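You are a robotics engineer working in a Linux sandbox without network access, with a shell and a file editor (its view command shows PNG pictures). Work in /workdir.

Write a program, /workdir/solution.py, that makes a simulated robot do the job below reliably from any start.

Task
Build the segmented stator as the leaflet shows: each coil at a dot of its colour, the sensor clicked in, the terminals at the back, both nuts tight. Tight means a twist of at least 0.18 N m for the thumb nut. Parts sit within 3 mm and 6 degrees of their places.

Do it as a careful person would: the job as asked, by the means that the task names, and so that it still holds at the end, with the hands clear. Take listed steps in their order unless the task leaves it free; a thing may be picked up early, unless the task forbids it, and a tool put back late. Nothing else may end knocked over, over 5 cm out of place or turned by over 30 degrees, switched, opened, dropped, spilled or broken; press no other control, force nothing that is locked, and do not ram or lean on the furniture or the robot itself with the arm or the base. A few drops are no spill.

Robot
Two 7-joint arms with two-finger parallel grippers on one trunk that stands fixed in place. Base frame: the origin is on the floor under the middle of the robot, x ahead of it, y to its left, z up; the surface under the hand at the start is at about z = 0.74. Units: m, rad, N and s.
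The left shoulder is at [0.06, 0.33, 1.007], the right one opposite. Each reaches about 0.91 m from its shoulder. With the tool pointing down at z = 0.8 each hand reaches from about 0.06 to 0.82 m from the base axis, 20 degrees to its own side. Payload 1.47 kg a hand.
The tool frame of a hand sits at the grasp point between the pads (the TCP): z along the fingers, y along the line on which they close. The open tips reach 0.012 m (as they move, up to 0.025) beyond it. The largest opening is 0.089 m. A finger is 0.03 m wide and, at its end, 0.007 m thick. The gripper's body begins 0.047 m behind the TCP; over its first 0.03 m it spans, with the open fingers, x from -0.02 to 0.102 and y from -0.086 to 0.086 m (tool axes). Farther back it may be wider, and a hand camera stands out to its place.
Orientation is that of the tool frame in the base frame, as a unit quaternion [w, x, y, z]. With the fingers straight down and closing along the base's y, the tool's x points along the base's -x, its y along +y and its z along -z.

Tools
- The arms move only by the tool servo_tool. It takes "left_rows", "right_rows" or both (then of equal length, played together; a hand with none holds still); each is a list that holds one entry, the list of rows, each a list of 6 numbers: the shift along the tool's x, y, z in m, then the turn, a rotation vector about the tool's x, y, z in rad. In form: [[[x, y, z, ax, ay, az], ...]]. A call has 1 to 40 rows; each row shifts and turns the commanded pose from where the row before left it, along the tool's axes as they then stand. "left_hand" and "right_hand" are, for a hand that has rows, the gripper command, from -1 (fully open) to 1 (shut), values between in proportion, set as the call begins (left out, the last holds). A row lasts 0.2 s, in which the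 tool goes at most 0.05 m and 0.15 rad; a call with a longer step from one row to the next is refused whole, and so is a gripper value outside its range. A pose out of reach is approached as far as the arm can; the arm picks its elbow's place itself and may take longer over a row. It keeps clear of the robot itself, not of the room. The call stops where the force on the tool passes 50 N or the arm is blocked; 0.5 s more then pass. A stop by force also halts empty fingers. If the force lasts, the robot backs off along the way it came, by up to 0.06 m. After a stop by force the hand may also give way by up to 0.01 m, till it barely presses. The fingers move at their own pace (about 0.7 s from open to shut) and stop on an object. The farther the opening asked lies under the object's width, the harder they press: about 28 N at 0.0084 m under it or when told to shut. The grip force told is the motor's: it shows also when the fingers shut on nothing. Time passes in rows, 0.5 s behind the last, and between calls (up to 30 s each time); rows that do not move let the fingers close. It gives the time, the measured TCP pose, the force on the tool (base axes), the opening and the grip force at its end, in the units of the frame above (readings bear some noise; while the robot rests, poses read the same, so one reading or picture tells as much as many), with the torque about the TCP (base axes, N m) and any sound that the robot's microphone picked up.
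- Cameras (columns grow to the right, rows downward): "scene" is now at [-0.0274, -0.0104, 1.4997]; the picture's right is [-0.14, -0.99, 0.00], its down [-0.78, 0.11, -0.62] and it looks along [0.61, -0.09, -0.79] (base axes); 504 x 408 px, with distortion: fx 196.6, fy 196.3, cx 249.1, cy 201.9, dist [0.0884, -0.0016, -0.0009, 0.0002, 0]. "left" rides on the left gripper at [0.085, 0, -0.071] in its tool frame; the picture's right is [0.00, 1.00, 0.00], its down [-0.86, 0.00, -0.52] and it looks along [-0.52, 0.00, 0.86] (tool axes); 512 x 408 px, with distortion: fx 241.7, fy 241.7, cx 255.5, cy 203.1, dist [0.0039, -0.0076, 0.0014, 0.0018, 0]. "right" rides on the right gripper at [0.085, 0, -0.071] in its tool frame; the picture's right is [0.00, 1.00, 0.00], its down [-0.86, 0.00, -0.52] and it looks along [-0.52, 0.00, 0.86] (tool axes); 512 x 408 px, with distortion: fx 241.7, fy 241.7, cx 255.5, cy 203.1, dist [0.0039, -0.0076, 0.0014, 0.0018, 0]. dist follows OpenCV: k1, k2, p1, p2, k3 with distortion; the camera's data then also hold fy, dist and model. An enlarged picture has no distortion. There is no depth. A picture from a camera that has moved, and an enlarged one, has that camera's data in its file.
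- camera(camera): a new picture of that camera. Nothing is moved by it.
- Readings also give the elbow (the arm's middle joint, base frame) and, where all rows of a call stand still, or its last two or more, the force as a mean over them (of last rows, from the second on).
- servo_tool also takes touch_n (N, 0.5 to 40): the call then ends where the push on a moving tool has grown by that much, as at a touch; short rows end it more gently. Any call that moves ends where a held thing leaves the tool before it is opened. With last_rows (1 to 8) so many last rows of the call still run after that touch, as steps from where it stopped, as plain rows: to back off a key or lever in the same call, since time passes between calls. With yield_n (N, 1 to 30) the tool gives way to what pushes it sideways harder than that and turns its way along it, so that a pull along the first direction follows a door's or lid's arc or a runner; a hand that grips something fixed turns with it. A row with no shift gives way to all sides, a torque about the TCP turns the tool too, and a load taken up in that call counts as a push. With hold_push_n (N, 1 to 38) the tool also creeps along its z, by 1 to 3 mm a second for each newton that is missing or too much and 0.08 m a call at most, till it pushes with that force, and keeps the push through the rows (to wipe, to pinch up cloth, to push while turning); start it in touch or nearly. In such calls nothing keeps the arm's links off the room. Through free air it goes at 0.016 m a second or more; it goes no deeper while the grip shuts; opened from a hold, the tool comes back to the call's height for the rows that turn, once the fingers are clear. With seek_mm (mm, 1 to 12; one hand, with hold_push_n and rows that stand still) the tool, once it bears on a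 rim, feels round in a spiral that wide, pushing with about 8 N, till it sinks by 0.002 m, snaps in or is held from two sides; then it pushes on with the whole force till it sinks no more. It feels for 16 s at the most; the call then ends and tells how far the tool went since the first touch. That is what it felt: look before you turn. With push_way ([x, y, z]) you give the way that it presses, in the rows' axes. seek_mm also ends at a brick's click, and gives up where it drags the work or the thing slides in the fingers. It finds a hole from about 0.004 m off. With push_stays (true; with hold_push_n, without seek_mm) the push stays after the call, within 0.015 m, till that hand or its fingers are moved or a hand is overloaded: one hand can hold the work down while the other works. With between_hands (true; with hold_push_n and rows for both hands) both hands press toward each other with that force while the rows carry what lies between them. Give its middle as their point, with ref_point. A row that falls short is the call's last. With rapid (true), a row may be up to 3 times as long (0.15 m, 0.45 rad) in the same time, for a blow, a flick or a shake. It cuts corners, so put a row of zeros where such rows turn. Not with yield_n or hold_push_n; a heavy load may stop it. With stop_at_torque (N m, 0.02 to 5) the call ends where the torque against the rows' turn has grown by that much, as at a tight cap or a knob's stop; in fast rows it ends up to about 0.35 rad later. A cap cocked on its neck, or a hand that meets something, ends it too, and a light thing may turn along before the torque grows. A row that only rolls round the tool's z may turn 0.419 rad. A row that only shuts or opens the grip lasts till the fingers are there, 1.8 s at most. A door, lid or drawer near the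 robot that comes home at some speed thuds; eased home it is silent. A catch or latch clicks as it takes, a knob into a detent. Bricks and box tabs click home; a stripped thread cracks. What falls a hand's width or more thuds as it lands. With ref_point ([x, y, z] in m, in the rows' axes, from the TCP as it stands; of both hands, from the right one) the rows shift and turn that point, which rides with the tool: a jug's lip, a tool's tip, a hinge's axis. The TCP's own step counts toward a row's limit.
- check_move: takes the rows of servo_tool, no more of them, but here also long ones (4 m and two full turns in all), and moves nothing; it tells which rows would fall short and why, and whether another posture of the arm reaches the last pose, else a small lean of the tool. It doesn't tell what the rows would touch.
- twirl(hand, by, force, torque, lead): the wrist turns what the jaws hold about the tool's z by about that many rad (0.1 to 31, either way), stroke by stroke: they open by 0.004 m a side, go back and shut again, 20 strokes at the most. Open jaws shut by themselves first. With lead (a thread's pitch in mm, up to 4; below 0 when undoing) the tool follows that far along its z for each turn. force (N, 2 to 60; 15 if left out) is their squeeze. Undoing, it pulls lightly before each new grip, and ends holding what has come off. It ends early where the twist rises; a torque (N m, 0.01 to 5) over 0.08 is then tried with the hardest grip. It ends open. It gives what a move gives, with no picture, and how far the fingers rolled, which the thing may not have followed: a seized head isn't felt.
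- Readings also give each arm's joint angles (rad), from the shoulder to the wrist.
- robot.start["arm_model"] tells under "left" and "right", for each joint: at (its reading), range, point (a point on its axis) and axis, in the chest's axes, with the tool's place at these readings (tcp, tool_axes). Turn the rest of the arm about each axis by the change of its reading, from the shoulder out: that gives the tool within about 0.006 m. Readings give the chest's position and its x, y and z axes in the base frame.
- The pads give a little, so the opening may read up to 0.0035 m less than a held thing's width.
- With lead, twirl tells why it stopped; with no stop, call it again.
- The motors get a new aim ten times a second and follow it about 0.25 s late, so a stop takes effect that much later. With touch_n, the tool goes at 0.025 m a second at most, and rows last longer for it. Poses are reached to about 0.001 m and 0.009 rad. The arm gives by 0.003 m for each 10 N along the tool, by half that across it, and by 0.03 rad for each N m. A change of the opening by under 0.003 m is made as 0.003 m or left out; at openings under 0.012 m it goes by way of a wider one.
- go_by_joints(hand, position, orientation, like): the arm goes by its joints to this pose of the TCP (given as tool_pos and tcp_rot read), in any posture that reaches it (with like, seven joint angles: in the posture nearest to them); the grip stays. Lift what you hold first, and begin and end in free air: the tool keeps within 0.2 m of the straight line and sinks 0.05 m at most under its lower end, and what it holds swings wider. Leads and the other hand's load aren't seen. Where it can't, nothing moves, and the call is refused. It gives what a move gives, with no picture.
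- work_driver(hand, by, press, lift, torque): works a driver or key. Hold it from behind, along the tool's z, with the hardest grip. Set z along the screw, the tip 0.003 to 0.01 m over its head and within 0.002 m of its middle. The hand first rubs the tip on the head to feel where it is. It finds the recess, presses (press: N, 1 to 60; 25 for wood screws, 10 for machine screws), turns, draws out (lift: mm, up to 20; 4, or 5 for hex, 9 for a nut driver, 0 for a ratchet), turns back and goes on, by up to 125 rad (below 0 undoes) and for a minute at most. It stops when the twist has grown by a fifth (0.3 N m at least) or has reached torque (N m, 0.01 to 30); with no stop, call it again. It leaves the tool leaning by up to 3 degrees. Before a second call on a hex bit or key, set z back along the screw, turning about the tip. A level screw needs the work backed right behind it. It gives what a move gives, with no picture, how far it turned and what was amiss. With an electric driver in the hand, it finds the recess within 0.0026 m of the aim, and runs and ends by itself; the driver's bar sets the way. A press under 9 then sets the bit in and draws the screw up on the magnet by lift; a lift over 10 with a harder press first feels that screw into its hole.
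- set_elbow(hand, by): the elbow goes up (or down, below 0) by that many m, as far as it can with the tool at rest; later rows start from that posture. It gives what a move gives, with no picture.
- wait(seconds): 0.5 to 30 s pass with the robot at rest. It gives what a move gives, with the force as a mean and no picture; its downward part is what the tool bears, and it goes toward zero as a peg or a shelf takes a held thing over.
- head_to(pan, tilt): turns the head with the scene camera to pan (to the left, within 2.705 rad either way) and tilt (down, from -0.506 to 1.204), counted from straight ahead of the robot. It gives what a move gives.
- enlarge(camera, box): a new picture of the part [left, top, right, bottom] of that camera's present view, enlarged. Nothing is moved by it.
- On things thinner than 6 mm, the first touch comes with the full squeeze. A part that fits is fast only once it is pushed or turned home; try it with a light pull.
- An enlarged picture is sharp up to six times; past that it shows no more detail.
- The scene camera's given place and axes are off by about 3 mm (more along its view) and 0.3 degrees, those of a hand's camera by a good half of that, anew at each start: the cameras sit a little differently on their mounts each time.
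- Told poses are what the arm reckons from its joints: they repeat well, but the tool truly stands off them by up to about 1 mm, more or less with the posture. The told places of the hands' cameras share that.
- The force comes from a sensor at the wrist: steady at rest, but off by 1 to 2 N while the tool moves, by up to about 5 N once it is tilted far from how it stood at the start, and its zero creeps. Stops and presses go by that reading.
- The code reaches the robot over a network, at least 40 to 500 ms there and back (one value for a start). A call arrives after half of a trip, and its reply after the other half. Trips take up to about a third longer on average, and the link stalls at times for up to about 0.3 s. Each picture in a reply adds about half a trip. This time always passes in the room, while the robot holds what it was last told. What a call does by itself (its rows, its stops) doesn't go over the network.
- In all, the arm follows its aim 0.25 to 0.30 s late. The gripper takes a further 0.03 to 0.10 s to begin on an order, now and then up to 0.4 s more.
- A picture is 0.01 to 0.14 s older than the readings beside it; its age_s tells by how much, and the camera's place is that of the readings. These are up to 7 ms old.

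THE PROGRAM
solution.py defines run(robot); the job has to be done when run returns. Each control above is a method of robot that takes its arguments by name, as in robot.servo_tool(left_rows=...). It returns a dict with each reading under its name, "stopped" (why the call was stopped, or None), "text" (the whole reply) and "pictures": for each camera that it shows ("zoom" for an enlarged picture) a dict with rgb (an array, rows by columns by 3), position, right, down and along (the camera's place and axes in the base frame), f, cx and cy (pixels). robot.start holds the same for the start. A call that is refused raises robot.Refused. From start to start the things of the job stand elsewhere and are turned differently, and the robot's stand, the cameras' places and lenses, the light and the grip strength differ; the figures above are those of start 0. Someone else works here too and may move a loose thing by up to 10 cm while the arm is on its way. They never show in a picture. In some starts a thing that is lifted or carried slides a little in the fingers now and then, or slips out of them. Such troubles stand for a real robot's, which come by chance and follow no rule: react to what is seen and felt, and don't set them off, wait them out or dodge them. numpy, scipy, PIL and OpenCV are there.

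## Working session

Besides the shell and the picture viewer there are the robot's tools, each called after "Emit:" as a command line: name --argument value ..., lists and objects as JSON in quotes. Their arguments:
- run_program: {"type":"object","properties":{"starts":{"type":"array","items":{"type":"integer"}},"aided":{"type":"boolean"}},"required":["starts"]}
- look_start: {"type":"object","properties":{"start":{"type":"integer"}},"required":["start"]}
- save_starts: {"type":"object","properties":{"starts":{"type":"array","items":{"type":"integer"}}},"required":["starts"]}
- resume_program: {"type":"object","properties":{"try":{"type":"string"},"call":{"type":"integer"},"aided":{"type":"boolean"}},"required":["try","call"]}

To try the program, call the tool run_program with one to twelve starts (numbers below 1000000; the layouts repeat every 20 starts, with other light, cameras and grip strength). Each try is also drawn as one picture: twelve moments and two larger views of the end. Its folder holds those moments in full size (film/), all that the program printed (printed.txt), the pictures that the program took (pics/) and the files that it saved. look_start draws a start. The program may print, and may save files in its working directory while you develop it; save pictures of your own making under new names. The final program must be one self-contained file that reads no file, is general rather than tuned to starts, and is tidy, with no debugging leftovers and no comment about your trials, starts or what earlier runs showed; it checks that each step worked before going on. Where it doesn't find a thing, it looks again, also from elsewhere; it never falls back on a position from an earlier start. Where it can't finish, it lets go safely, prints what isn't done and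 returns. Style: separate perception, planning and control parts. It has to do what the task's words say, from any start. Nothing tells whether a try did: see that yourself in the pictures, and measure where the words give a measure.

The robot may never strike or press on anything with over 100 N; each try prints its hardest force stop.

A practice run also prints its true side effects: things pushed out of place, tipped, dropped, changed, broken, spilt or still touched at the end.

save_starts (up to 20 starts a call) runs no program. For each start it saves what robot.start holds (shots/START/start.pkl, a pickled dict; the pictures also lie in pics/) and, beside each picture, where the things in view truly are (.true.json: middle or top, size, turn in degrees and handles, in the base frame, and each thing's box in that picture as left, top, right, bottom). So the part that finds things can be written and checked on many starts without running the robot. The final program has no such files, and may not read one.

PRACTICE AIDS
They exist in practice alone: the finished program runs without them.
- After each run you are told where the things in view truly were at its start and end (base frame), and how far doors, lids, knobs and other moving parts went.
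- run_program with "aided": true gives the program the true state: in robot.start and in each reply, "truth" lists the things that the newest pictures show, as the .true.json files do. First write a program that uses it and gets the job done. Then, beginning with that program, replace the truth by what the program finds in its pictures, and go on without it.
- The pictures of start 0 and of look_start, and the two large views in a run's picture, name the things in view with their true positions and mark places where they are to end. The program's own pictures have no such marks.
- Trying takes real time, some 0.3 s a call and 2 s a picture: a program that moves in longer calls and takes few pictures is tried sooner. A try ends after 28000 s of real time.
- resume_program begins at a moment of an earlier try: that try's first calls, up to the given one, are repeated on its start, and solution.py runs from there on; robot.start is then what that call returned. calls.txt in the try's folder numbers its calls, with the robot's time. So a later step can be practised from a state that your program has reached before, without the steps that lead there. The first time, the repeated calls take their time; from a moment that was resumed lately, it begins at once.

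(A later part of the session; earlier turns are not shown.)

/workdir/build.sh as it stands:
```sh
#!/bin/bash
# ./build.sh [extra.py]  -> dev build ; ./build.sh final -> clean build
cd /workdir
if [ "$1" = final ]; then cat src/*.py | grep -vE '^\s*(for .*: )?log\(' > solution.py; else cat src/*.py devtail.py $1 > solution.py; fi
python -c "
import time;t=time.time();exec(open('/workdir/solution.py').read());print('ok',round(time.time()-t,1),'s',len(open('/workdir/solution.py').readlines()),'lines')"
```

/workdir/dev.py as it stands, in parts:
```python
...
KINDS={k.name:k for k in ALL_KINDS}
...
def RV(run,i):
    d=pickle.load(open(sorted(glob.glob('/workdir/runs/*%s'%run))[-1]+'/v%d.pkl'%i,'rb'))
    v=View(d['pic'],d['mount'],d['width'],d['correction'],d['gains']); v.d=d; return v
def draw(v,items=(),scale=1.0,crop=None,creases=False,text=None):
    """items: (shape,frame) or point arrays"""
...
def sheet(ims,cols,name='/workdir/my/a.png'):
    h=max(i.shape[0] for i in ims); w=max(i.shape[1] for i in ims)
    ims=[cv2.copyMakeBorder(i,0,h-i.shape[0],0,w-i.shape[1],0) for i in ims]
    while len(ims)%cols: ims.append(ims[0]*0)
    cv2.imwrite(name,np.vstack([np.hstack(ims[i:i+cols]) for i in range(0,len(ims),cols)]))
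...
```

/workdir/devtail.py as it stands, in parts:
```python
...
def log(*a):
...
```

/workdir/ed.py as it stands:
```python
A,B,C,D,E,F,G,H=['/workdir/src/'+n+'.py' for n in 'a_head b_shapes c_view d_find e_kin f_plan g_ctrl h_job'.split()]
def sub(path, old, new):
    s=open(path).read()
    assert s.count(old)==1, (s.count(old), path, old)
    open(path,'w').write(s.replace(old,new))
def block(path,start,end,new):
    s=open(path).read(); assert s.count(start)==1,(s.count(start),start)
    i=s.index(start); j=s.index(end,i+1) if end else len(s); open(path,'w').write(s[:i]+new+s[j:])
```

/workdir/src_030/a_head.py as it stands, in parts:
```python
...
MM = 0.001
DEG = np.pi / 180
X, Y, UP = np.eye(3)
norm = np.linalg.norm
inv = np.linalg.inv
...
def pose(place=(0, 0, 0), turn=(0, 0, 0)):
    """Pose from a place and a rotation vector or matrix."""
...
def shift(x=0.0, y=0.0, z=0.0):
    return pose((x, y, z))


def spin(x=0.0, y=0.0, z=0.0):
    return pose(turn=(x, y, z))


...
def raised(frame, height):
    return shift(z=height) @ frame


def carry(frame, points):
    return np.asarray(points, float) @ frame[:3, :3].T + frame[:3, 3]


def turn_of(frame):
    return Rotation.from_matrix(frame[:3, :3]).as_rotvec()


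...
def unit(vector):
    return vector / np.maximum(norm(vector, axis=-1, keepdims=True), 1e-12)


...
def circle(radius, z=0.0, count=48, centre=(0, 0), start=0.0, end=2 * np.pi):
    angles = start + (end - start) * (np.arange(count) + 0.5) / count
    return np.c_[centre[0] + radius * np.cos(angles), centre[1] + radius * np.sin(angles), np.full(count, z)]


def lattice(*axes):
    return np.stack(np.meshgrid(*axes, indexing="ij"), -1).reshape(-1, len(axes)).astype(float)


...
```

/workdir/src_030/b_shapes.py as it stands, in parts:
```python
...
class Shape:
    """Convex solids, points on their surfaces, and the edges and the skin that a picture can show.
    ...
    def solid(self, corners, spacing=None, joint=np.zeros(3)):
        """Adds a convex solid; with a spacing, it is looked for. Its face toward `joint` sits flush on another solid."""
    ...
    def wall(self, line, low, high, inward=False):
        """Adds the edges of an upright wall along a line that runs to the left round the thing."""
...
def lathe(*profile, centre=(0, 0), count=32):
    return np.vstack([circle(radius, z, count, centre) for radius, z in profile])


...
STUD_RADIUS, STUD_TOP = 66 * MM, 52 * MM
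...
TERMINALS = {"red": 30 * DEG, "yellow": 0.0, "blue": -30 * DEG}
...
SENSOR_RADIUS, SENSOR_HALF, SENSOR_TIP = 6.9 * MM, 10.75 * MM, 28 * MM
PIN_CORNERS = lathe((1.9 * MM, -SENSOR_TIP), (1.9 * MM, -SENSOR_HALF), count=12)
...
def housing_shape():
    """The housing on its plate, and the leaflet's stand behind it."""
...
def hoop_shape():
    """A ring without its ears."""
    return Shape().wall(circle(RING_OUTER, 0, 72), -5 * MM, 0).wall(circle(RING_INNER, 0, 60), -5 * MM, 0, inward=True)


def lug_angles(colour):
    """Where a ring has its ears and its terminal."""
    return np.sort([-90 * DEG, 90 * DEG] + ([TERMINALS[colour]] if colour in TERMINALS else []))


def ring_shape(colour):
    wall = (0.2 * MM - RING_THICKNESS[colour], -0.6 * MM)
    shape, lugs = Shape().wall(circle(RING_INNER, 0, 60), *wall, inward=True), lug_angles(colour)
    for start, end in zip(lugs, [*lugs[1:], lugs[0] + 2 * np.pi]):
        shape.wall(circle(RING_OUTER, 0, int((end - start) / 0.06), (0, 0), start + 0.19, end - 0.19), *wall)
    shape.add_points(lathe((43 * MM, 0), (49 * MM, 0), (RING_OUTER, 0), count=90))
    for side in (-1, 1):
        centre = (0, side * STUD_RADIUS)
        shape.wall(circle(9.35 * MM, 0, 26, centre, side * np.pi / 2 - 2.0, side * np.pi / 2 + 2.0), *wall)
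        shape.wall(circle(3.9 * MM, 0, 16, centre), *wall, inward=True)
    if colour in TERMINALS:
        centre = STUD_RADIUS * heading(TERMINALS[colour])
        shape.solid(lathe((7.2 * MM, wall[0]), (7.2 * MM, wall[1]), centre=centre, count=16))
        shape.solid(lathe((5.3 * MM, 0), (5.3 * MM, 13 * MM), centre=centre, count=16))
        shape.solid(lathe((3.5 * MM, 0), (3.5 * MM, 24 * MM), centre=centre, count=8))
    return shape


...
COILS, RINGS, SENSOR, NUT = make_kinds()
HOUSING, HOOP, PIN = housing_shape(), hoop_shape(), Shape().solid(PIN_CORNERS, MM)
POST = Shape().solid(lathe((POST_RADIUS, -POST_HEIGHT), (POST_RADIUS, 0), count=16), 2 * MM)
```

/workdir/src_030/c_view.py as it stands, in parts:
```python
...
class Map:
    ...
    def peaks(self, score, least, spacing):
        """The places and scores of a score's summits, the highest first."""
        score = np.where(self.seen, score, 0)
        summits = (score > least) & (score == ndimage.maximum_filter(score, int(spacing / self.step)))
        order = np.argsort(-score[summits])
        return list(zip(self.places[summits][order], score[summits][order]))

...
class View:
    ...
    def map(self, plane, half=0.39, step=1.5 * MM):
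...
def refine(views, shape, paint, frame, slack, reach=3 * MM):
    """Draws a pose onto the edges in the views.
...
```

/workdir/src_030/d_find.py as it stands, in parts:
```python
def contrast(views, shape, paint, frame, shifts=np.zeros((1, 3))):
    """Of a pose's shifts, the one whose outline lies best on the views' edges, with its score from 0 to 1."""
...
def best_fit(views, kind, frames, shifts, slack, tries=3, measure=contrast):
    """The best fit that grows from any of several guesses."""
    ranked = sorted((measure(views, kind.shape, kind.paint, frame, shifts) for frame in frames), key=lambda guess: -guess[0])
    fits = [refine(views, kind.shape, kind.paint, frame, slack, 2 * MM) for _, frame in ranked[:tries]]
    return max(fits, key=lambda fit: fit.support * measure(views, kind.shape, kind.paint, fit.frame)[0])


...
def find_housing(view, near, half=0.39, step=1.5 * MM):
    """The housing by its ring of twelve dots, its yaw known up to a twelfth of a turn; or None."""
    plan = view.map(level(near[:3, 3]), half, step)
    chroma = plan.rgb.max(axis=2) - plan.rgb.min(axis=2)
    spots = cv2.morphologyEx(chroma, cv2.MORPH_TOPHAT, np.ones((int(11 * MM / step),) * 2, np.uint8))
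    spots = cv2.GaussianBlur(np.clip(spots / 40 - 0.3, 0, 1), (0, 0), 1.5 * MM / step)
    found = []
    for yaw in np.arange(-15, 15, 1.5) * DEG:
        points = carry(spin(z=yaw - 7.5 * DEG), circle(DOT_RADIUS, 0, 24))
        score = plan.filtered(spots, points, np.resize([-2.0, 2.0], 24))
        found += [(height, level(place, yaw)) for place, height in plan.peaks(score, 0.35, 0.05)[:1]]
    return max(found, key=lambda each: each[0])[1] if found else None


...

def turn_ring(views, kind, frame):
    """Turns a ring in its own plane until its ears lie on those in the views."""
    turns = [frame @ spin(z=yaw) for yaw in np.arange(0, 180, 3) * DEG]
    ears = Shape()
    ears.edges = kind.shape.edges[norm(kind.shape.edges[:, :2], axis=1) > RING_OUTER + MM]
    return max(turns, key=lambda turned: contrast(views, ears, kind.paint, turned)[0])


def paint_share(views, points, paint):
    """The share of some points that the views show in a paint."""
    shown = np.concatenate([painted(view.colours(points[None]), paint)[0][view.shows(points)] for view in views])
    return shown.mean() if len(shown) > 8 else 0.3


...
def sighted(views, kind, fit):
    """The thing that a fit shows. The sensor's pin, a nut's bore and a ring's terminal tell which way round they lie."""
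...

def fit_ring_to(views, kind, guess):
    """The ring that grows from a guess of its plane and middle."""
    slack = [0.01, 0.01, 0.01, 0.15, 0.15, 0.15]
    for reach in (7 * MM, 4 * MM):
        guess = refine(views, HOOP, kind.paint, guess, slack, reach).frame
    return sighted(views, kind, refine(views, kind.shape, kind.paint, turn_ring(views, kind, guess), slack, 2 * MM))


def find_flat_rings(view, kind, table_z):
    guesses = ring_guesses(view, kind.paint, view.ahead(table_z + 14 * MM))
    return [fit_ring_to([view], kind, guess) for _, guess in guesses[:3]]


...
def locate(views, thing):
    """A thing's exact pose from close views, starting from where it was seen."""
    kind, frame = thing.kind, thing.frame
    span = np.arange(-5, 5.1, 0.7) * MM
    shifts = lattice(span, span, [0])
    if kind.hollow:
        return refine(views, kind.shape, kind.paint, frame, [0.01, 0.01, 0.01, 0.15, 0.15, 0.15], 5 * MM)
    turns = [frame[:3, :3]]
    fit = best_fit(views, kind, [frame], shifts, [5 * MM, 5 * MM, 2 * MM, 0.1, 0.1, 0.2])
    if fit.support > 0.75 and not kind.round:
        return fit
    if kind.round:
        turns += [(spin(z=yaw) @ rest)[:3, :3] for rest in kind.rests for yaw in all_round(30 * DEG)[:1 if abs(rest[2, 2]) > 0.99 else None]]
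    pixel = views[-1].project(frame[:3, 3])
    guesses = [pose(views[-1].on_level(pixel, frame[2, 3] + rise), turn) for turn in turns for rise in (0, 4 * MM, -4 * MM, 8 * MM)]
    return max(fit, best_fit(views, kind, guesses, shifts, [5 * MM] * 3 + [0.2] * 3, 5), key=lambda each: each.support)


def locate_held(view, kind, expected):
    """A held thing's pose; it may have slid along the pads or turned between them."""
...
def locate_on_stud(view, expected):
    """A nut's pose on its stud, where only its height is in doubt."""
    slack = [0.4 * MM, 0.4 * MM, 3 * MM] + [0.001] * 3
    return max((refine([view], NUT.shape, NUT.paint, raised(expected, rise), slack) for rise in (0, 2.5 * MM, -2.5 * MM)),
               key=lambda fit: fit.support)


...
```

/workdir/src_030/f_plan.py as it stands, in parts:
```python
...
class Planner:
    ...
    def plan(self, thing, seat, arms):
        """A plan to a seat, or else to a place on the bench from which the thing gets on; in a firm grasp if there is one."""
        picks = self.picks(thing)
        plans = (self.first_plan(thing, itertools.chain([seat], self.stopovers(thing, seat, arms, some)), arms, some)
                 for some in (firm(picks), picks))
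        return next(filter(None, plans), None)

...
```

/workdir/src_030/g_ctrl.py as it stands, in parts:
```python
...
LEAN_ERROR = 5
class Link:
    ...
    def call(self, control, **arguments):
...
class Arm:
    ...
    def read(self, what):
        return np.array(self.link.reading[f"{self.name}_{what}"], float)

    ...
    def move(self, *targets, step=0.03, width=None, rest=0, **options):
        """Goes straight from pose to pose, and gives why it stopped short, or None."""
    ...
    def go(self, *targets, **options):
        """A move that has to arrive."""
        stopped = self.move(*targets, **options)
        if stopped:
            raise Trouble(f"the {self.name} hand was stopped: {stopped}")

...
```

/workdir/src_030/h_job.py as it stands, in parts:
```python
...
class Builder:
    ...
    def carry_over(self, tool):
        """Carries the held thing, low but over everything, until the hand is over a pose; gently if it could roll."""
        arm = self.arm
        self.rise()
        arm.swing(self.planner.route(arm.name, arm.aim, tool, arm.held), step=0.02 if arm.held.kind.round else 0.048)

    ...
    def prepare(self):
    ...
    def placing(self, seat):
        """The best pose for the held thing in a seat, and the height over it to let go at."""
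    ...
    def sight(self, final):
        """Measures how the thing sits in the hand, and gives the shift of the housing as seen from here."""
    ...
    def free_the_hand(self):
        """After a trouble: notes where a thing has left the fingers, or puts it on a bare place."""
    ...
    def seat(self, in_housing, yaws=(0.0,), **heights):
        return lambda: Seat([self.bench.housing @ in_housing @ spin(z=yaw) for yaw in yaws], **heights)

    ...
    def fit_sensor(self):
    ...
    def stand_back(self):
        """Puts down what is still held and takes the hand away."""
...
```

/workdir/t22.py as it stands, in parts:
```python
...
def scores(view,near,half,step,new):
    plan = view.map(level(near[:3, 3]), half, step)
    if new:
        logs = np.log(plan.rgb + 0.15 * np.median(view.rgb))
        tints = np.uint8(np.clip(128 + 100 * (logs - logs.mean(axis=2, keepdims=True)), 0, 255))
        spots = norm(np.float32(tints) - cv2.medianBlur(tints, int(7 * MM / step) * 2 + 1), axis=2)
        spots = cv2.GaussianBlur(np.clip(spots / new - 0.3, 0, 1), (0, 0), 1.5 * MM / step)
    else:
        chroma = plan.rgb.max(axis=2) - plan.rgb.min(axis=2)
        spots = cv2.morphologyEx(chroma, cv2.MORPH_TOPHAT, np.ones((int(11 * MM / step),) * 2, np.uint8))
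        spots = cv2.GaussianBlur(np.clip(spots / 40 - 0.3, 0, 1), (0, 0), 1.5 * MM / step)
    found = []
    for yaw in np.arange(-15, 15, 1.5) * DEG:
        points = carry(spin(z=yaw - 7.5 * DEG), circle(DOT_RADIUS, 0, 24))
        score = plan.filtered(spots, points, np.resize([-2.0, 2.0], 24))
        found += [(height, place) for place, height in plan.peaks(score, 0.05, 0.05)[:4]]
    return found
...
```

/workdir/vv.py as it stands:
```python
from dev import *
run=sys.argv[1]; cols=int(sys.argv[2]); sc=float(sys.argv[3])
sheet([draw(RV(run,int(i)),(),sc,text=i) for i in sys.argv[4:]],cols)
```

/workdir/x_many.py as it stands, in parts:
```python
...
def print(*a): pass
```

```bash
cd /workdir; python - <<'E'
from ed import *
sub(D,'''    chroma = plan.rgb.max(axis=2) - plan.rgb.min(axis=2)
    spots = cv2.morphologyEx(chroma, cv2.MORPH_TOPHAT, np.ones((int(11 * MM / step),) * 2, np.uint8))
    spots = cv2.GaussianBlur(np.clip(spots / 40 - 0.3, 0, 1), (0, 0), 1.5 * MM / step)
''','''    logs = np.log(plan.rgb + 0.15 * np.median(view.rgb) + 1)
    tints = np.uint8(np.clip(128 + 100 * (logs - logs.mean(axis=2, keepdims=True)), 0, 255))
    spots = norm(np.float32(tints) - cv2.medianBlur(tints, int(7 * MM / step) * 2 + 1), axis=2)
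    spots = cv2.GaussianBlur(np.clip(spots / 12 - 0.3, 0, 1), (0, 0), 1.5 * MM / step)
''')
sub(D,"plan.peaks(score, 0.35, 0.05)[:1]","plan.peaks(score, 0.43, 0.05)[:1]")
E
python sm.py 030_start409 | cut -c1-175; grep -E " cal " runs/030_start409/log.txt | cut -c1-170
```

```text
== 030_start409 [2276 c943 v216] nut 5
   [139 c67 v24] red_coil_in_slot_4 TROUBLE the red coil has left the fingers
   [172 c85 v32] red_coil_in_slot_4 found red coil <[355.0, 69.4, 756.1] y8.9 t89.7> 0.7107 [0.376, 0.0758, 0.7663]
   [218 c93 v36] red_coil_in_slot_4 found blue coil <[482.5, 68.0, 760.6] y13.9 t110.8> 0.8028 [0.456, 0.0678, 0.7623]
   [262 c101 v40] red_coil_in_slot_4 found yellow coil <[417.3, 68.9, 755.6] y5.6 t89.4> 0.7243 [0.44, 0.0738, 0.7663]
   [330 c122 v45] red_coil_in_slot_4 seen red coil <[370.5, 0.7, 773.9] y-17.4 t7.1> 0.04 [-4.53, 10.75, 7.64]
   [330 c122 v45] red_coil_in_slot_4 TROUBLE the red coil is no longer where it was seen
   [363 c139 v53] red_coil_in_slot_4 found red coil <[404.0, 6.1, 751.8] y-12.5 t89.6> 0.69 [0.427, 0.004, 0.7603]
   red_coil_in_slot_4 puts 5
   yellow_coil_in_slot_1 puts 3
   [758 c323 v82] yellow_coil_in_slot_7 TROUBLE the yellow coil has left the fingers
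   [791 c341 v90] yellow_coil_in_slot_7 found yellow coil <[382.3, 177.9, 770.3] y5.1 t0.2> 0.8479 [0.3895, 0.179, 0.7923]
   [910 c394 v99] blue_coil_in_slot_2 held 0.7519 [-0.69, -0.09, 4.89, -1.57, 0.33, -0.89, 52.0]
   blue_coil_in_slot_2 puts 2
   [974 c428 v104] blue_coil_in_slot_3 TROUBLE the blue coil has left the fingers
   [1006 c446 v112] blue_coil_in_slot_3 found blue coil <[284.7, -247.0, 752.0] y-95.5 t89.8> 0.8182 [0.2849, -0.2704, 0.7603]
   [1158 c492 v120] blue_coil_in_slot_3 TROUBLE the blue coil can't be put in place as it is held
   [1188 c512 v123] blue_coil_in_slot_3 TROUBLE the blue coil can't be put in place as it is held
   blue_coil_in_slot_3 puts 5
   [1261 c553 v129] blue_coil_in_slot_8 TROUBLE the blue coil has left the fingers
   [1300 c572 v137] blue_coil_in_slot_8 found blue coil <[273.8, -325.9, 765.6] y-29.4 t0.1> 0.8595 [0.2809, -0.327, 0.7903]
   [1402 c621 v145] sensor TROUBLE the fingers met something 3 mm over their place at the sensor
   [1410 c626 v147] sensor seen sensor <[273.9, -67.2, 747.8] y-102.5 t91.0> 0.00 [3.4, 2.0, 0.0]
   [1410 c626 v147] sensor TROUBLE the sensor is no longer where it was seen
   [1437 c643 v155] sensor found sensor <[255.6, -95.7, 747.5] y-107.3 t90.1> 0.94 [0.2565, -0.0952, 0.7483]
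   [1542 c694 v164] red_ring TROUBLE the fingers met something 6 mm over their place at the red ring
   [1590 c720 v170] yellow_ring TROUBLE the fingers met something 1 mm over their place at the yellow ring
   [1637 c747 v176] blue_ring TROUBLE the fingers met something 3 mm over their place at the blue ring
   [1654 c755 v178] blue_ring TROUBLE the fingers met something 4 mm over their place at the blue ring
   [1698 c779 v184] grey_ring seen grey ring <[563.9, 133.8, 758.9] y167.6 t1.6> 0.22 [-0.8, -0.53, -0.2]
   [1698 c779 v184] grey_ring TROUBLE the grey ring is no longer where it was seen
   [1712 c788 v188] grey_ring found grey ring <[556.4, 130.2, 759.4] y165.6 t0.1> 0.8283
   [1754 c811 v192] grey_ring held 0.24 [-0.08, 0.21, -0.17, 0.34, -0.65, -0.43, 20.5]
   [1754 c811 v192] grey_ring TROUBLE the grey ring is not seen between the fingers
   [1762 c816 v193] grey_ring held 0.30 [-0.43, -0.41, -0.93, -0.04, -0.22, 0.66, 20.5]
   [1775 c825 v195] grey_ring seen grey ring <[556.4, 126.9, 759.1] y31.2 t1.3> 0.61 [0.04, -3.04, 0.26]
   [1793 c833 v196] grey_ring held 0.64 [0.12, -0.64, 2.93, -1.01, -0.37, -0.62, 20.5]
   [1804 c843 v197] grey_ring held 0.40 [-0.43, -0.0, -0.42, 0.12, 0.82, 0.41, 20.5]
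   [1816 c853 v198] grey_ring held 0.41 [0.35, 0.25, -0.59, 0.26, 0.32, -0.08, 20.5]
   [1827 c861 v198] grey_ring TROUBLE the grey ring stops 15 mm short of its place
   [1833 c866 v199] grey_ring held 0.40 [-0.18, 0.06, -0.0, -0.34, 0.99, 0.11, 20.5]
   [1847 c875 v201] grey_ring seen grey ring <[554.5, 128.8, 758.9] y-148.0 t2.3> 0.60 [-1.9, -1.1, 0.05]
   grey_ring puts 19
   right_thumb_nut puts 3
   nuts: 56.06 0.98 | 52.85 1.00 | 55.62 1.00 | 53.55 0.93 | 52.88 1.00 | 52.78 1.00 | 52.56 0.99
   heard: ['snap']
[40 c20 v7] cal right [0.4952, -0.1108, 0.788] 0.09 0.7881 [0.82, 1.35, -0.5] [-0.09, -0.1, -0.09] [1.06, 1.08, 1.03] 0.17 [12, 12, 12, 12, 11, 12] ['yellow', 'blue', 'bl
[102 c51 v20] cal left [0.4951, -0.11, 0.7883] 0.14 0.7883 [0.69, -0.92, -0.81] [0.08, -0.12, -0.05] [1.23, 1.24, 1.17] 0.08 [12, 12, 11, 12, 12, 12] ['yellow', 'blue', '
```

```bash
cd /workdir; awk '/STATE grey/{p=1} /STATE left_th/{p=0} p' runs/030_start409/log.txt | grep -v "put \[" | sed -E 's/\[(-?[0-9.]+, ){6}-?[0-9.]+\]//' | cut -c1-130 | head -24; grep "grey ring <" runs/030_start409/log.txt | head -1; python vv.py 030_start409 4 0.8 183 184 185 189 190 191 192 196
```

```text
[1690 c774 v182] STATE grey_ring
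[1698 c779 v184] seen grey ring <[563.9, 133.8, 758.9] y167.6 t1.6> 0.22 [-0.8, -0.53, -0.2]
[1698 c779 v184] TROUBLE the grey ring is no longer where it was seen
[1712 c788 v188] found grey ring <[556.4, 130.2, 759.4] y165.6 t0.1> 0.8283
[1726 c793 v190] seen grey ring <[556.4, 129.9, 759.5] y165.6 t0.5> 0.8457 [-0.04, -0.26, 0.16]
[1734 c797 v190] grip grey ring right 0.00 0.00 left 0.04 width 20.50 [-0.1, 0.5, 1.7] 
[1743 c801 v191] held 0.7143 [-0.48, -0.56, 1.09] [-0.13, 0.09, -0.01] 20.50 
[1754 c811 v192] held 0.24 [-0.08, 0.21, -0.17] [0.34, -0.65, -0.43] 20.50 
[1754 c811 v192] TROUBLE the grey ring is not seen between the fingers
[1759 c813 v192] late [-0.69, -0.18, -1.73]
[1760 c814 v192] then [-0.69, -0.48, -1.33]
[1762 c816 v193] held 0.30 [-0.43, -0.41, -0.93] [-0.04, -0.22, 0.66] 20.50 
[1775 c825 v195] seen grey ring <[556.4, 126.9, 759.1] y31.2 t1.3> 0.61 [0.04, -3.04, 0.26]
[1783 c829 v195] grip grey ring right 0.00 0.00 left 0.64 width 20.50 [0.1, 0.5, 1.8] 
[1793 c833 v196] held 0.64 [0.12, -0.64, 2.93] [-1.01, -0.37, -0.62] 20.50 
[1793 c833 v196] dots 4 [-0.44, 0.22, -0.04] 0.06 0.06
[1804 c843 v197] held 0.40 [-0.43, -0.0, -0.42] [0.12, 0.82, 0.41] 20.50 
[1804 c843 v197] dots 4 [-0.32, 0.27, -0.04] 0.02 0.04
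[1816 c853 v198] held 0.41 [0.35, 0.25, -0.59] [0.26, 0.32, -0.08] 20.50 
[1816 c853 v198] dots 4 [-0.14, 0.23, -0.03] 0.05 0.04
[1827 c861 v198] TROUBLE the grey ring stops 15 mm short of its place
[1831 c863 v198] late [-2.43, -0.06, -1.67]
[1832 c864 v198] then [-2.23, -0.16, -1.07]
[1833 c866 v199] held 0.40 [-0.18, 0.06, -0.0] [-0.34, 0.99, 0.11] 20.50 
[116 c57 v22] grey ring <[564.7, 134.4, 759.1] y166.8 t0.2> 0.95
```

View /workdir/my/a.png

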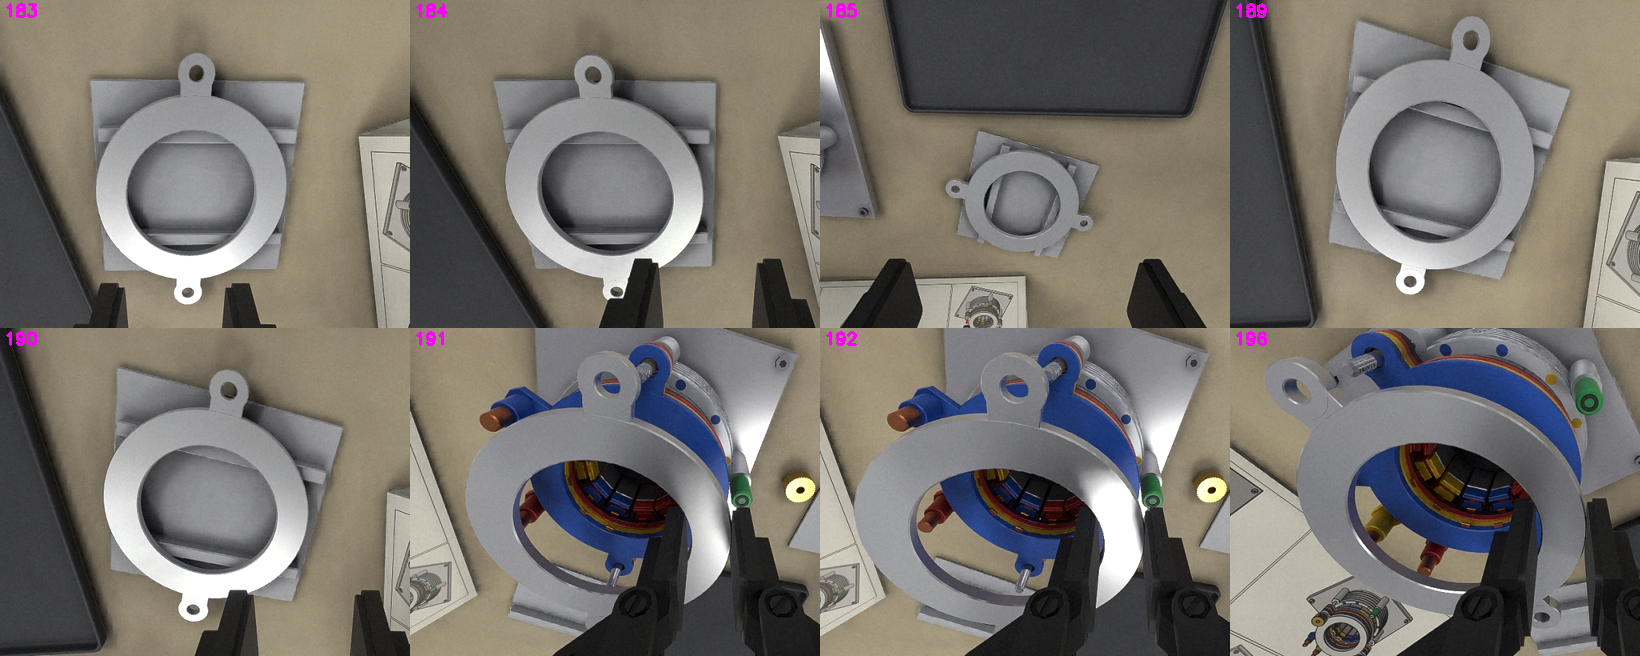

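```bash
cd /workdir; awk '/STATE grey/{p=1} /STATE left_th/{p=0} p' runs/030_start409/log.txt | grep -E "put \[|held|dots|seated" | sed -E 's/\[(-?[0-9.]+, ){6}-?[0-9.]+\]//; s/height 0.00//' | cut -c1-100 ; python - <<'E'
from dev import *
ims=[]
for i in (191,192,196,197):
    v=RV('030_start409',i); n,it,w=v.d['held']; k=KINDS[n]; f=locate_held(v,k,v.tool@it); H=v.d['housing']
    ims.append(draw(v,[(k.shape,f.frame)]+[carry(H,circle(3*MM,STUD_TOP,12,(0,s*STUD_RADIUS))) for s in (1,-1)],1.55,creases=True,text=i))
sheet(ims,2)
E
```

```text
[1743 c801 v191] held 0.7143 [-0.48, -0.56, 1.09] [-0.13, 0.09, -0.01] 20.50 
[1745 c803 v191] put [0.0, 0.0]  left 18.70 [-0.2, 0.6, 1.3] [0.17, -0.64]
[1748 c805 v191] put [0.0, 0.0]  left 17.00 [1.2, 2.1, 1.2] [0.57, 1.06]
[1750 c807 v191] put [0.8, 0.0]  left 13.10 [2.6, 3.2, -0.2] [0.97, 0.96]
[1753 c809 v191] put [-0.8, 0.0]  left 13.60 [-0.3, 0.5, 1.5] [-1.33, -2.34]
[1754 c811 v192] held 0.24 [-0.08, 0.21, -0.17] [0.34, -0.65, -0.43] 20.50 
[1762 c816 v193] held 0.30 [-0.43, -0.41, -0.93] [-0.04, -0.22, 0.66] 20.50 
[1765 c818 v193] put [0.0, 0.0]  left 0.97 [0.2, 0.9, 1.9] [-0.49, -0.68]
[1793 c833 v196] held 0.64 [0.12, -0.64, 2.93] [-1.01, -0.37, -0.62] 20.50 
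[1793 c833 v196] dots 4 [-0.44, 0.22, -0.04] 0.06 0.06
[1796 c835 v196] put [0.0, 0.0]  left 18.09 [0.0, 0.2, 1.8] [-0.04, 1.52]
[1798 c837 v196] put [0.0, 0.0]  left 17.39 [-0.2, 1.0, 0.8] [-0.24, -0.28]
[1801 c839 v196] put [0.8, 0.0]  left 17.19 [0.0, 0.8, 0.6] [-0.24, 0.33]
[1803 c841 v196] put [-0.8, 0.0]  left 15.49 [2.4, 1.7, 1.4] [1.06, 0.62]
[1804 c843 v197] held 0.40 [-0.43, -0.0, -0.42] [0.12, 0.82, 0.41] 20.50 
[1804 c843 v197] dots 4 [-0.32, 0.27, -0.04] 0.02 0.04
[1807 c845 v197] put [0.0, 0.0]  left 16.63 [0.1, 0.7, 0.6] [-0.67, -0.48]
[1810 c847 v197] put [0.0, 0.8]  left 15.83 [0.2, 0.8, 0.7] [-0.67, -0.88]
[1812 c849 v197] put [0.0, -0.8]  left 15.83 [1.5, 0.8, 1.7] [0.83, 0.42]
[1815 c851 v197] put [0.0, 0.0]  left 15.63 [0.0, 0.8, 0.8] [-0.47, 0.22]
[1816 c853 v198] held 0.41 [0.35, 0.25, -0.59] [0.26, 0.32, -0.08] 20.50 
[1816 c853 v198] dots 4 [-0.14, 0.23, -0.03] 0.05 0.04
[1819 c855 v198] put [0.8, 0.8]  left 15.90 [0.0, 0.3, 1.9] [0.2, 0.01]
[1822 c857 v198] put [-0.8, -0.8]  left 15.50 [0.9, 0.7, 1.5] [-0.09, -0.29]
[1824 c859 v198] put [0.8, -0.8]  left 15.50 [0.2, 0.7, 0.7] [-0.09, 0.41]
[1827 c861 v198] put [-0.8, 0.8]  left 14.80 [1.6, 1.6, 1.4] [1.2, 0.21]
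[1833 c866 v199] held 0.40 [-0.18, 0.06, -0.0] [-0.34, 0.99, 0.11] 20.50 
[1836 c868 v199] put [0.0, 0.0]  left 2.74 [0.4, 1.0, 1.7] [-2.57, 0.3]
[1862 c883 v202] held 0.7364 [-1.26, -0.04, -0.48] [0.05, 2.46, -0.96] 20.50 
[1865 c885 v202] put [0.0, 0.0]  left 0.8561 [-0.6, 0.5, 2.4] [-0.74, 0.2]
[1868 c888 v203] seated grey ring 0.7296 <[0.2, 0.4, -0.9] y0.5 t0.3>
```

View /workdir/my/a.png

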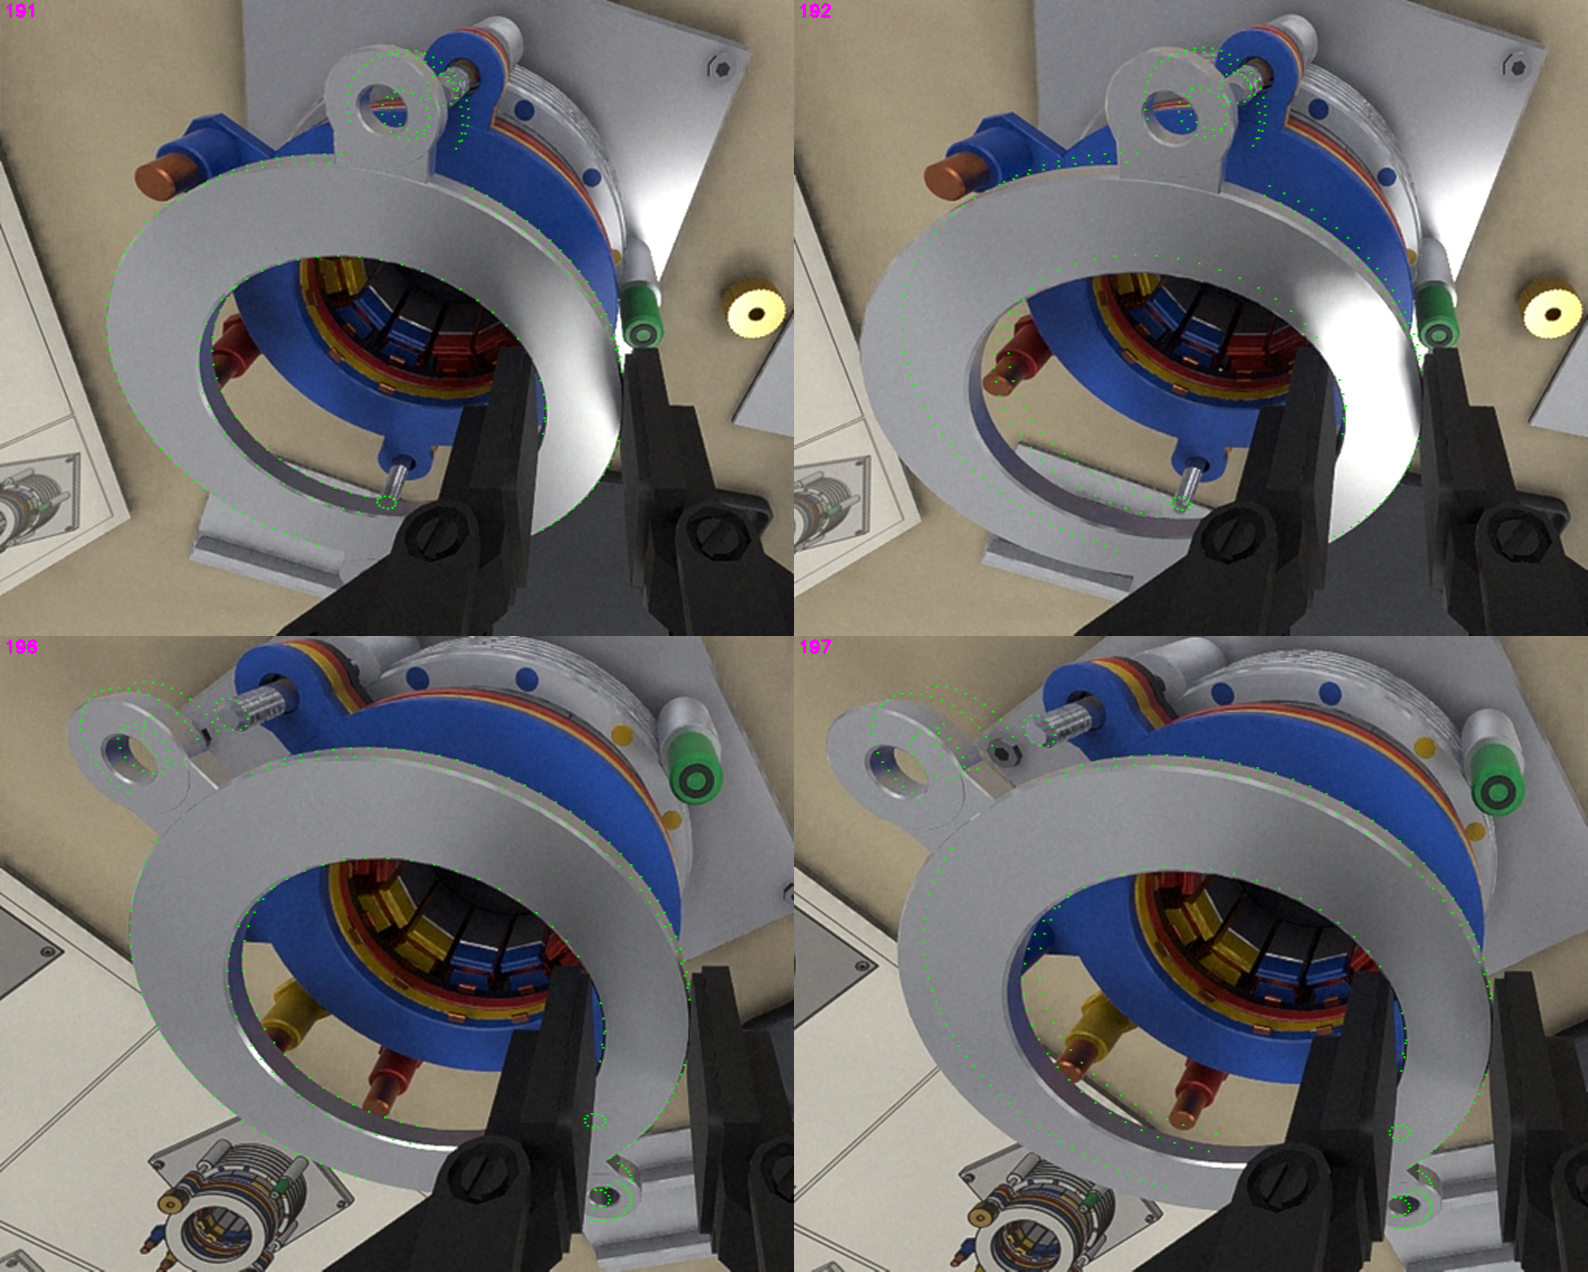

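```bash
cd /workdir; python - <<'E'
from ed import *
block(D,"def turn_ring(","def paint_share(",'''def fit_ring_near(views, kind, guess, widest_turn=15 * DEG):
    """Draws a ring's hoop onto the views, turns it in its own plane until its ears lie on those seen, and fits the whole."""
    slack = [0.01, 0.01, 0.01, 0.15, 0.15, 0.15]
    for reach in (7 * MM, 4 * MM):
        guess = refine(views, HOOP, kind.paint, guess, slack, reach).frame
    turns = [guess @ spin(z=yaw) for yaw in np.arange(-widest_turn, widest_turn, DEG)]
    return refine(views, kind.shape, kind.paint, max(turns, key=lambda turned: contrast(views, EARS, kind.paint, turned)[0]), slack, 2 * MM)


''')
block(D,"def fit_ring_to(","def find_flat_rings(",'''def fit_ring_to(views, kind, guess):
    """The ring that grows from a guess of its plane and middle."""
    return sighted(views, kind, fit_ring_near(views, kind, guess, 90 * DEG))


''')
sub(D,'''        return refine(views, kind.shape, kind.paint, frame, [0.01, 0.01, 0.01, 0.15, 0.15, 0.15], 5 * MM)
''','''        return fit_ring_near(views, kind, frame)
''')
sub(B,'''def lug_angles(colour):''','''def with_ears(shape, wall):
    for side in (-1, 1):
        centre = (0, side * STUD_RADIUS)
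        shape.wall(circle(9.35 * MM, 0, 26, centre, side * np.pi / 2 - 2.0, side * np.pi / 2 + 2.0), *wall)
        shape.wall(circle(3.9 * MM, 0, 16, centre), *wall, inward=True)
    return shape


def lug_angles(colour):''')
sub(B,'''    for side in (-1, 1):
        centre = (0, side * STUD_RADIUS)
        shape.wall(circle(9.35 * MM, 0, 26, centre, side * np.pi / 2 - 2.0, side * np.pi / 2 + 2.0), *wall)
        shape.wall(circle(3.9 * MM, 0, 16, centre), *wall, inward=True)
    if colour in TERMINALS:''','''    if colour in TERMINALS:''')
sub(B,'''        shape.solid(lathe((3.5 * MM, 0), (3.5 * MM, 24 * MM), centre=centre, count=8))
    return shape
''','''        shape.solid(lathe((3.5 * MM, 0), (3.5 * MM, 24 * MM), centre=centre, count=8))
    return with_ears(shape, wall)
''')
sub(B,"HOUSING, HOOP, PIN = housing_shape(), hoop_shape(), Shape().solid(PIN_CORNERS, MM)","HOUSING, PIN = housing_shape(), Shape().solid(PIN_CORNERS, MM)\nHOOP, EARS = hoop_shape(), with_ears(Shape(), (-5 * MM, -0.6 * MM))")
E
cat > t23.py <<'E'
from dev import *
import re
from multiprocessing import Pool
def job(a):
    run,i=a; v=RV(run,i)
    if not v.d['held']: return
    n,it,w=v.d['held']; k=KINDS[n]
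    if not k.hollow: return
    e=v.tool@it; f=locate_held(v,k,e); g=fit_ring_near([v],k,e); d=inv(f.frame)@g.frame
    ears=np.array([[0,66,0],[0,-66,0]])*MM
    return run[-3:],i,n,round(f.support,2),round(g.support,2),round(contrast([v],EARS,k.paint,f.frame)[0],2),round(contrast([v],EARS,k.paint,g.frame)[0],2),round(norm((carry(d,ears)-ears)[:,:2],axis=1).max()/MM,2),(turn_of(d)/DEG).round(1).tolist()
jobs=[]
for d in sorted(glob.glob('runs/030*')+glob.glob('runs/026*')+glob.glob('runs/029*')):
    for m in re.finditer(r' v(\d+)\] held',open(d+'/log.txt').read() if glob.glob(d+'/log.txt') else ''): jobs.append((d.split('/')[1],int(m[1])))
with Pool(8) as p: R=[r for r in p.map(job,jobs) if r]
print(len(R),np.percentile([r[7] for r in R],[50,75,90]))
for r in R:
    if r[7]>0.7 or r[3]<0.6: print(*r)
E
nproc; python t23.py
```

```text
2
109 [0.03 0.07 0.72]
307 116 grey ring 0.75 0.89 0.62 0.83 1.39 [0.1, 0.1, -1.1]
310 101 grey ring 0.24 0.24 0.27 0.39 21.07 [4.1, -10.5, -15.2]
310 111 grey ring 0.46 0.78 0.81 0.92 1.05 [0.9, -4.4, -0.7]
312 84 grey ring 0.73 0.9 0.88 0.88 0.71 [0.2, 0.2, 0.2]
409 191 grey ring 0.71 0.89 0.42 0.84 3.75 [0.0, 0.0, 3.2]
409 192 grey ring 0.24 0.55 0.42 0.8 3.31 [-4.4, -2.6, 2.6]
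409 193 grey ring 0.3 0.55 0.3 0.62 5.41 [-3.6, -2.7, 3.9]
409 196 grey ring 0.64 0.9 0.41 0.82 3.32 [-0.1, -0.3, 2.8]
409 197 grey ring 0.4 0.92 0.44 0.82 3.82 [1.7, 2.7, 2.8]
409 198 grey ring 0.41 0.44 0.47 0.56 6.21 [0.4, -0.5, 5.0]
409 199 grey ring 0.4 0.5 0.4 0.57 4.96 [1.5, 2.1, 4.0]
409 202 grey ring 0.74 0.79 0.86 0.86 0.76 [0.4, -0.2, 0.5]
418 93 grey ring 0.51 0.53 0.82 0.82 0.03 [-0.1, 0.1, 0.0]
```

```bash
cd /workdir; python - <<'E'
from ed import *
block(D,"def locate_held(","def locate_on_stud(",'''def locate_held(view, kind, expected):
    """A held thing's pose; it may have slid along the pads or turned between them, and a ring may have been levered up."""
    if kind.hollow:
        fit = fit_ring_near([view], kind, expected)
    else:
        fit = refine([view], kind.shape, kind.paint, expected, [1.5 * MM] * 3 + [0.02] * 3, 2 * MM)
    if fit.support > 0.7:
        return fit
    pads, slack = view.tool @ shift(z=20 * MM), [4 * MM] * 3 + [0.1] * 3
    slid = [shift(*view.tool[:3, 2] * slide) @ expected for slide in (0, 3 * MM, 6 * MM)]
    turns = lattice(np.arange(-15, 16, 3) if kind.hollow else [0], np.arange(-30, 31, 3)) * DEG
    turned = [pads @ spin(*turn) @ inv(pads) @ guess for turn in turns for guess in slid]
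    shifts = np.arange(-10, 10.1, 0.7)[:, None] * MM * view.tool[:3, 0]
    others = [refine([view], kind.shape, kind.paint, guess, slack, 2 * MM) for guess in slid[1:]]
    other = max(*others, best_fit([view], kind, turned, shifts, slack), key=lambda each: each.support)
    other = fit_ring_near([view], kind, other.frame) if kind.hollow else other
    return other if other.support > fit.support + 0.12 else fit


''')
E
python - <<'E'
import sys; sys.path.insert(0,'/workdir')
from dev import *
ims=[]
for run,i in (('026_start310',101),('030_start409',192),('030_start409',193),('030_start409',198),('030_start409',199),('030_start418',93)):
    v=RV(run,i); n,it,w=v.d['held']; k=KINDS[n]; t=time.time(); f=locate_held(v,k,v.tool@it)
    print(run,i,round(f.support,2),(turn_of(inv(v.tool)@f.frame@inv(it))/DEG).round(1),round(time.time()-t,1))
    ims.append(draw(v,[(k.shape,f.frame)],1.0,creases=True,text=i))
sheet(ims,3)
E
```

```text
026_start310 101 0.82 [-9.1 -4.7  4.8] 1.0
030_start409 192 0.89 [ 5.5  1.5 -3.2] 1.0
030_start409 193 0.8 [ 5.5  1.2 -3.2] 1.0
030_start409 198 0.9 [ 3.6 -2.1 -2.9] 1.0
030_start409 199 0.89 [ 5.3 -1.9 -2.9] 1.0
030_start418 93 0.8 [ 4.1 -0.2 -0.2] 1.0
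```

View /workdir/my/a.png

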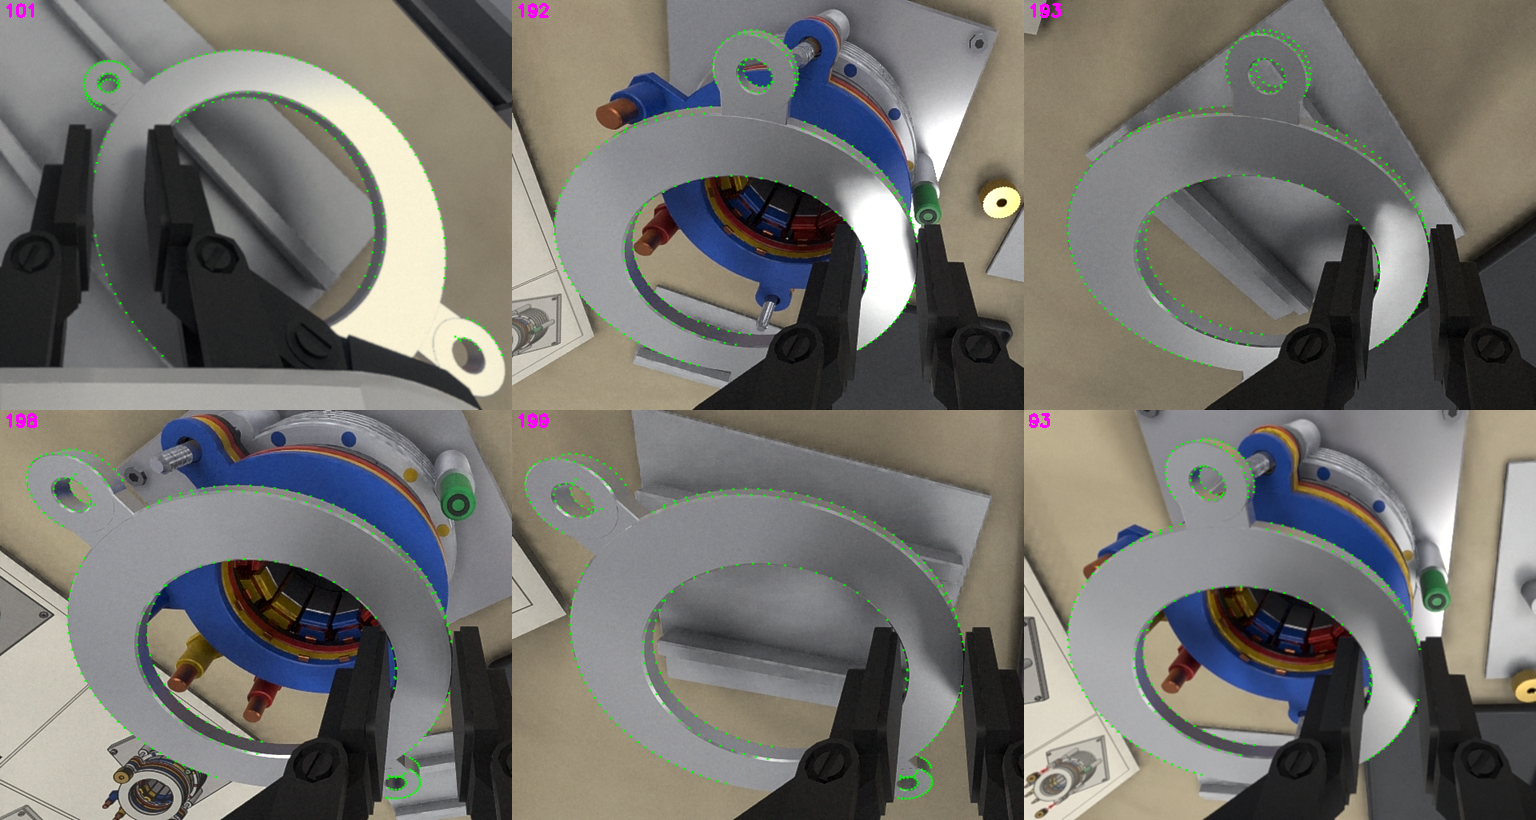

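```bash
cd /workdir; python -c "
import json;d=json.load(open('shots/500/pics/000_right.true.json'));print([x for x in (d if isinstance(d,list) else d.get('things',d)) if 'sensor' in str(x)][:2])"
cat > x_probe.py <<'E'
class Enough(Exception): pass
_put=Builder.put
def _probe(self,seat):
    arm=self.arm; held=arm.held
    if not seat.final: return _put(self,seat)
    frame,height=self.placing(seat)
    prior=held.in_tool.copy()
    self.carry_over(frame@inv(held.in_tool))
    arm.go(raised(frame@inv(held.in_tool),seat.entry+8*MM+held.sag))
    offset=self.sight(True); fitted=held.in_tool; held.in_tool=prior
    base=frame@inv(prior)
    log('PROBE config','a' if prior[:3,2]@unit(arm.mount[:3,3])>0.7 else 'b','tool z',base[:3,2],'fit tip',(carry(base@fitted,-SENSOR_TIP*UP)-carry(frame,-SENSOR_TIP*UP))/MM,'offset',(offset@frame-frame)[:3,3]/MM,'truth',[t for t in self.link.reading.get('truth',[]) if 'sensor' in str(t)],'at',frame[:3,3]*1000)
    def probe(dx,dy):
        tool=shift(dx*MM,dy*MM)@base
        arm.go(raised(tool,seat.entry+3*MM),rest=1)
        p0=arm.pose
        arm.move(raised(tool,seat.entry-5*MM),step=MM,touch_n=3+LEAN_ERROR*(1-tool[2,2]**2))
        depth=seat.entry-(arm.pose[2,3]-tool[2,3]); d=(arm.pose-base)[:2,3]/MM; d0=(p0-base)[:2,3]/MM
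        log('P',dx,dy,'from',d0,'to',d,'depth',depth/MM,arm.read('wrist_force'))
        arm.go(raised(tool,seat.entry+3*MM))
        return depth>3*MM
    pts=sorted(lattice(np.arange(-2,3),np.arange(-2,3)).tolist(),key=lambda p:norm(p))
    for dx,dy in pts: probe(dx,dy)
    arm.go(raised(base,seat.entry+8*MM+held.sag)); self.sight(True); held.in_tool=prior
    for dx,dy in ((2.5,0),(0,-2.5),(-2.5,1)):
        tool=shift(dx*MM,dy*MM)@base
        arm.go(raised(tool,seat.entry+2*MM))
        r=self.link.call('servo_tool',**{arm.name+'_rows':[[[0.0]*6]*2]},hold_push_n=8,seek_mm=4,push_way=(-tool[2,:3]).tolist())
        arm.aim=arm.pose
        log('SEEK',dx,dy,'to',(arm.pose-base)[:3,3]/MM,arm.width/MM,arm.read('wrist_force'),r['stopped'],'|',' '.join(r['text'].split('head pan')[1].splitlines()[1:])[:400])
        arm.go(raised(arm.aim,seat.entry+8*MM+held.sag-(arm.pose-base)[2,3]),step=0.01)
        arm.go(raised(base,seat.entry+8*MM+held.sag)); self.sight(True); held.in_tool=prior
    raise Enough()
Builder.put=_probe
ALLG=list(SENSOR.grasps)
def run(robot):
    b=Builder(robot); b.prepare()
    for n in range(3):
        log('STEP','sensor%d'%n,b)
        SENSOR.grasps=[g for g in ALLG if not g.fitting or (inv(g.tool)[:3,2]@unit(b.arm.mount[:3,3])>0.7)==(n%2==0)]
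        try: b.fit_sensor()
        except Enough: pass
        except Trouble as t: log('FAILED',t)
        try: b.free_the_hand()
        except Trouble as t: log('FAILED aside',t)
    b.stand_back()
_print=print
def print(*a): pass
E
./build.sh x_probe.py
```

```text
[]
```

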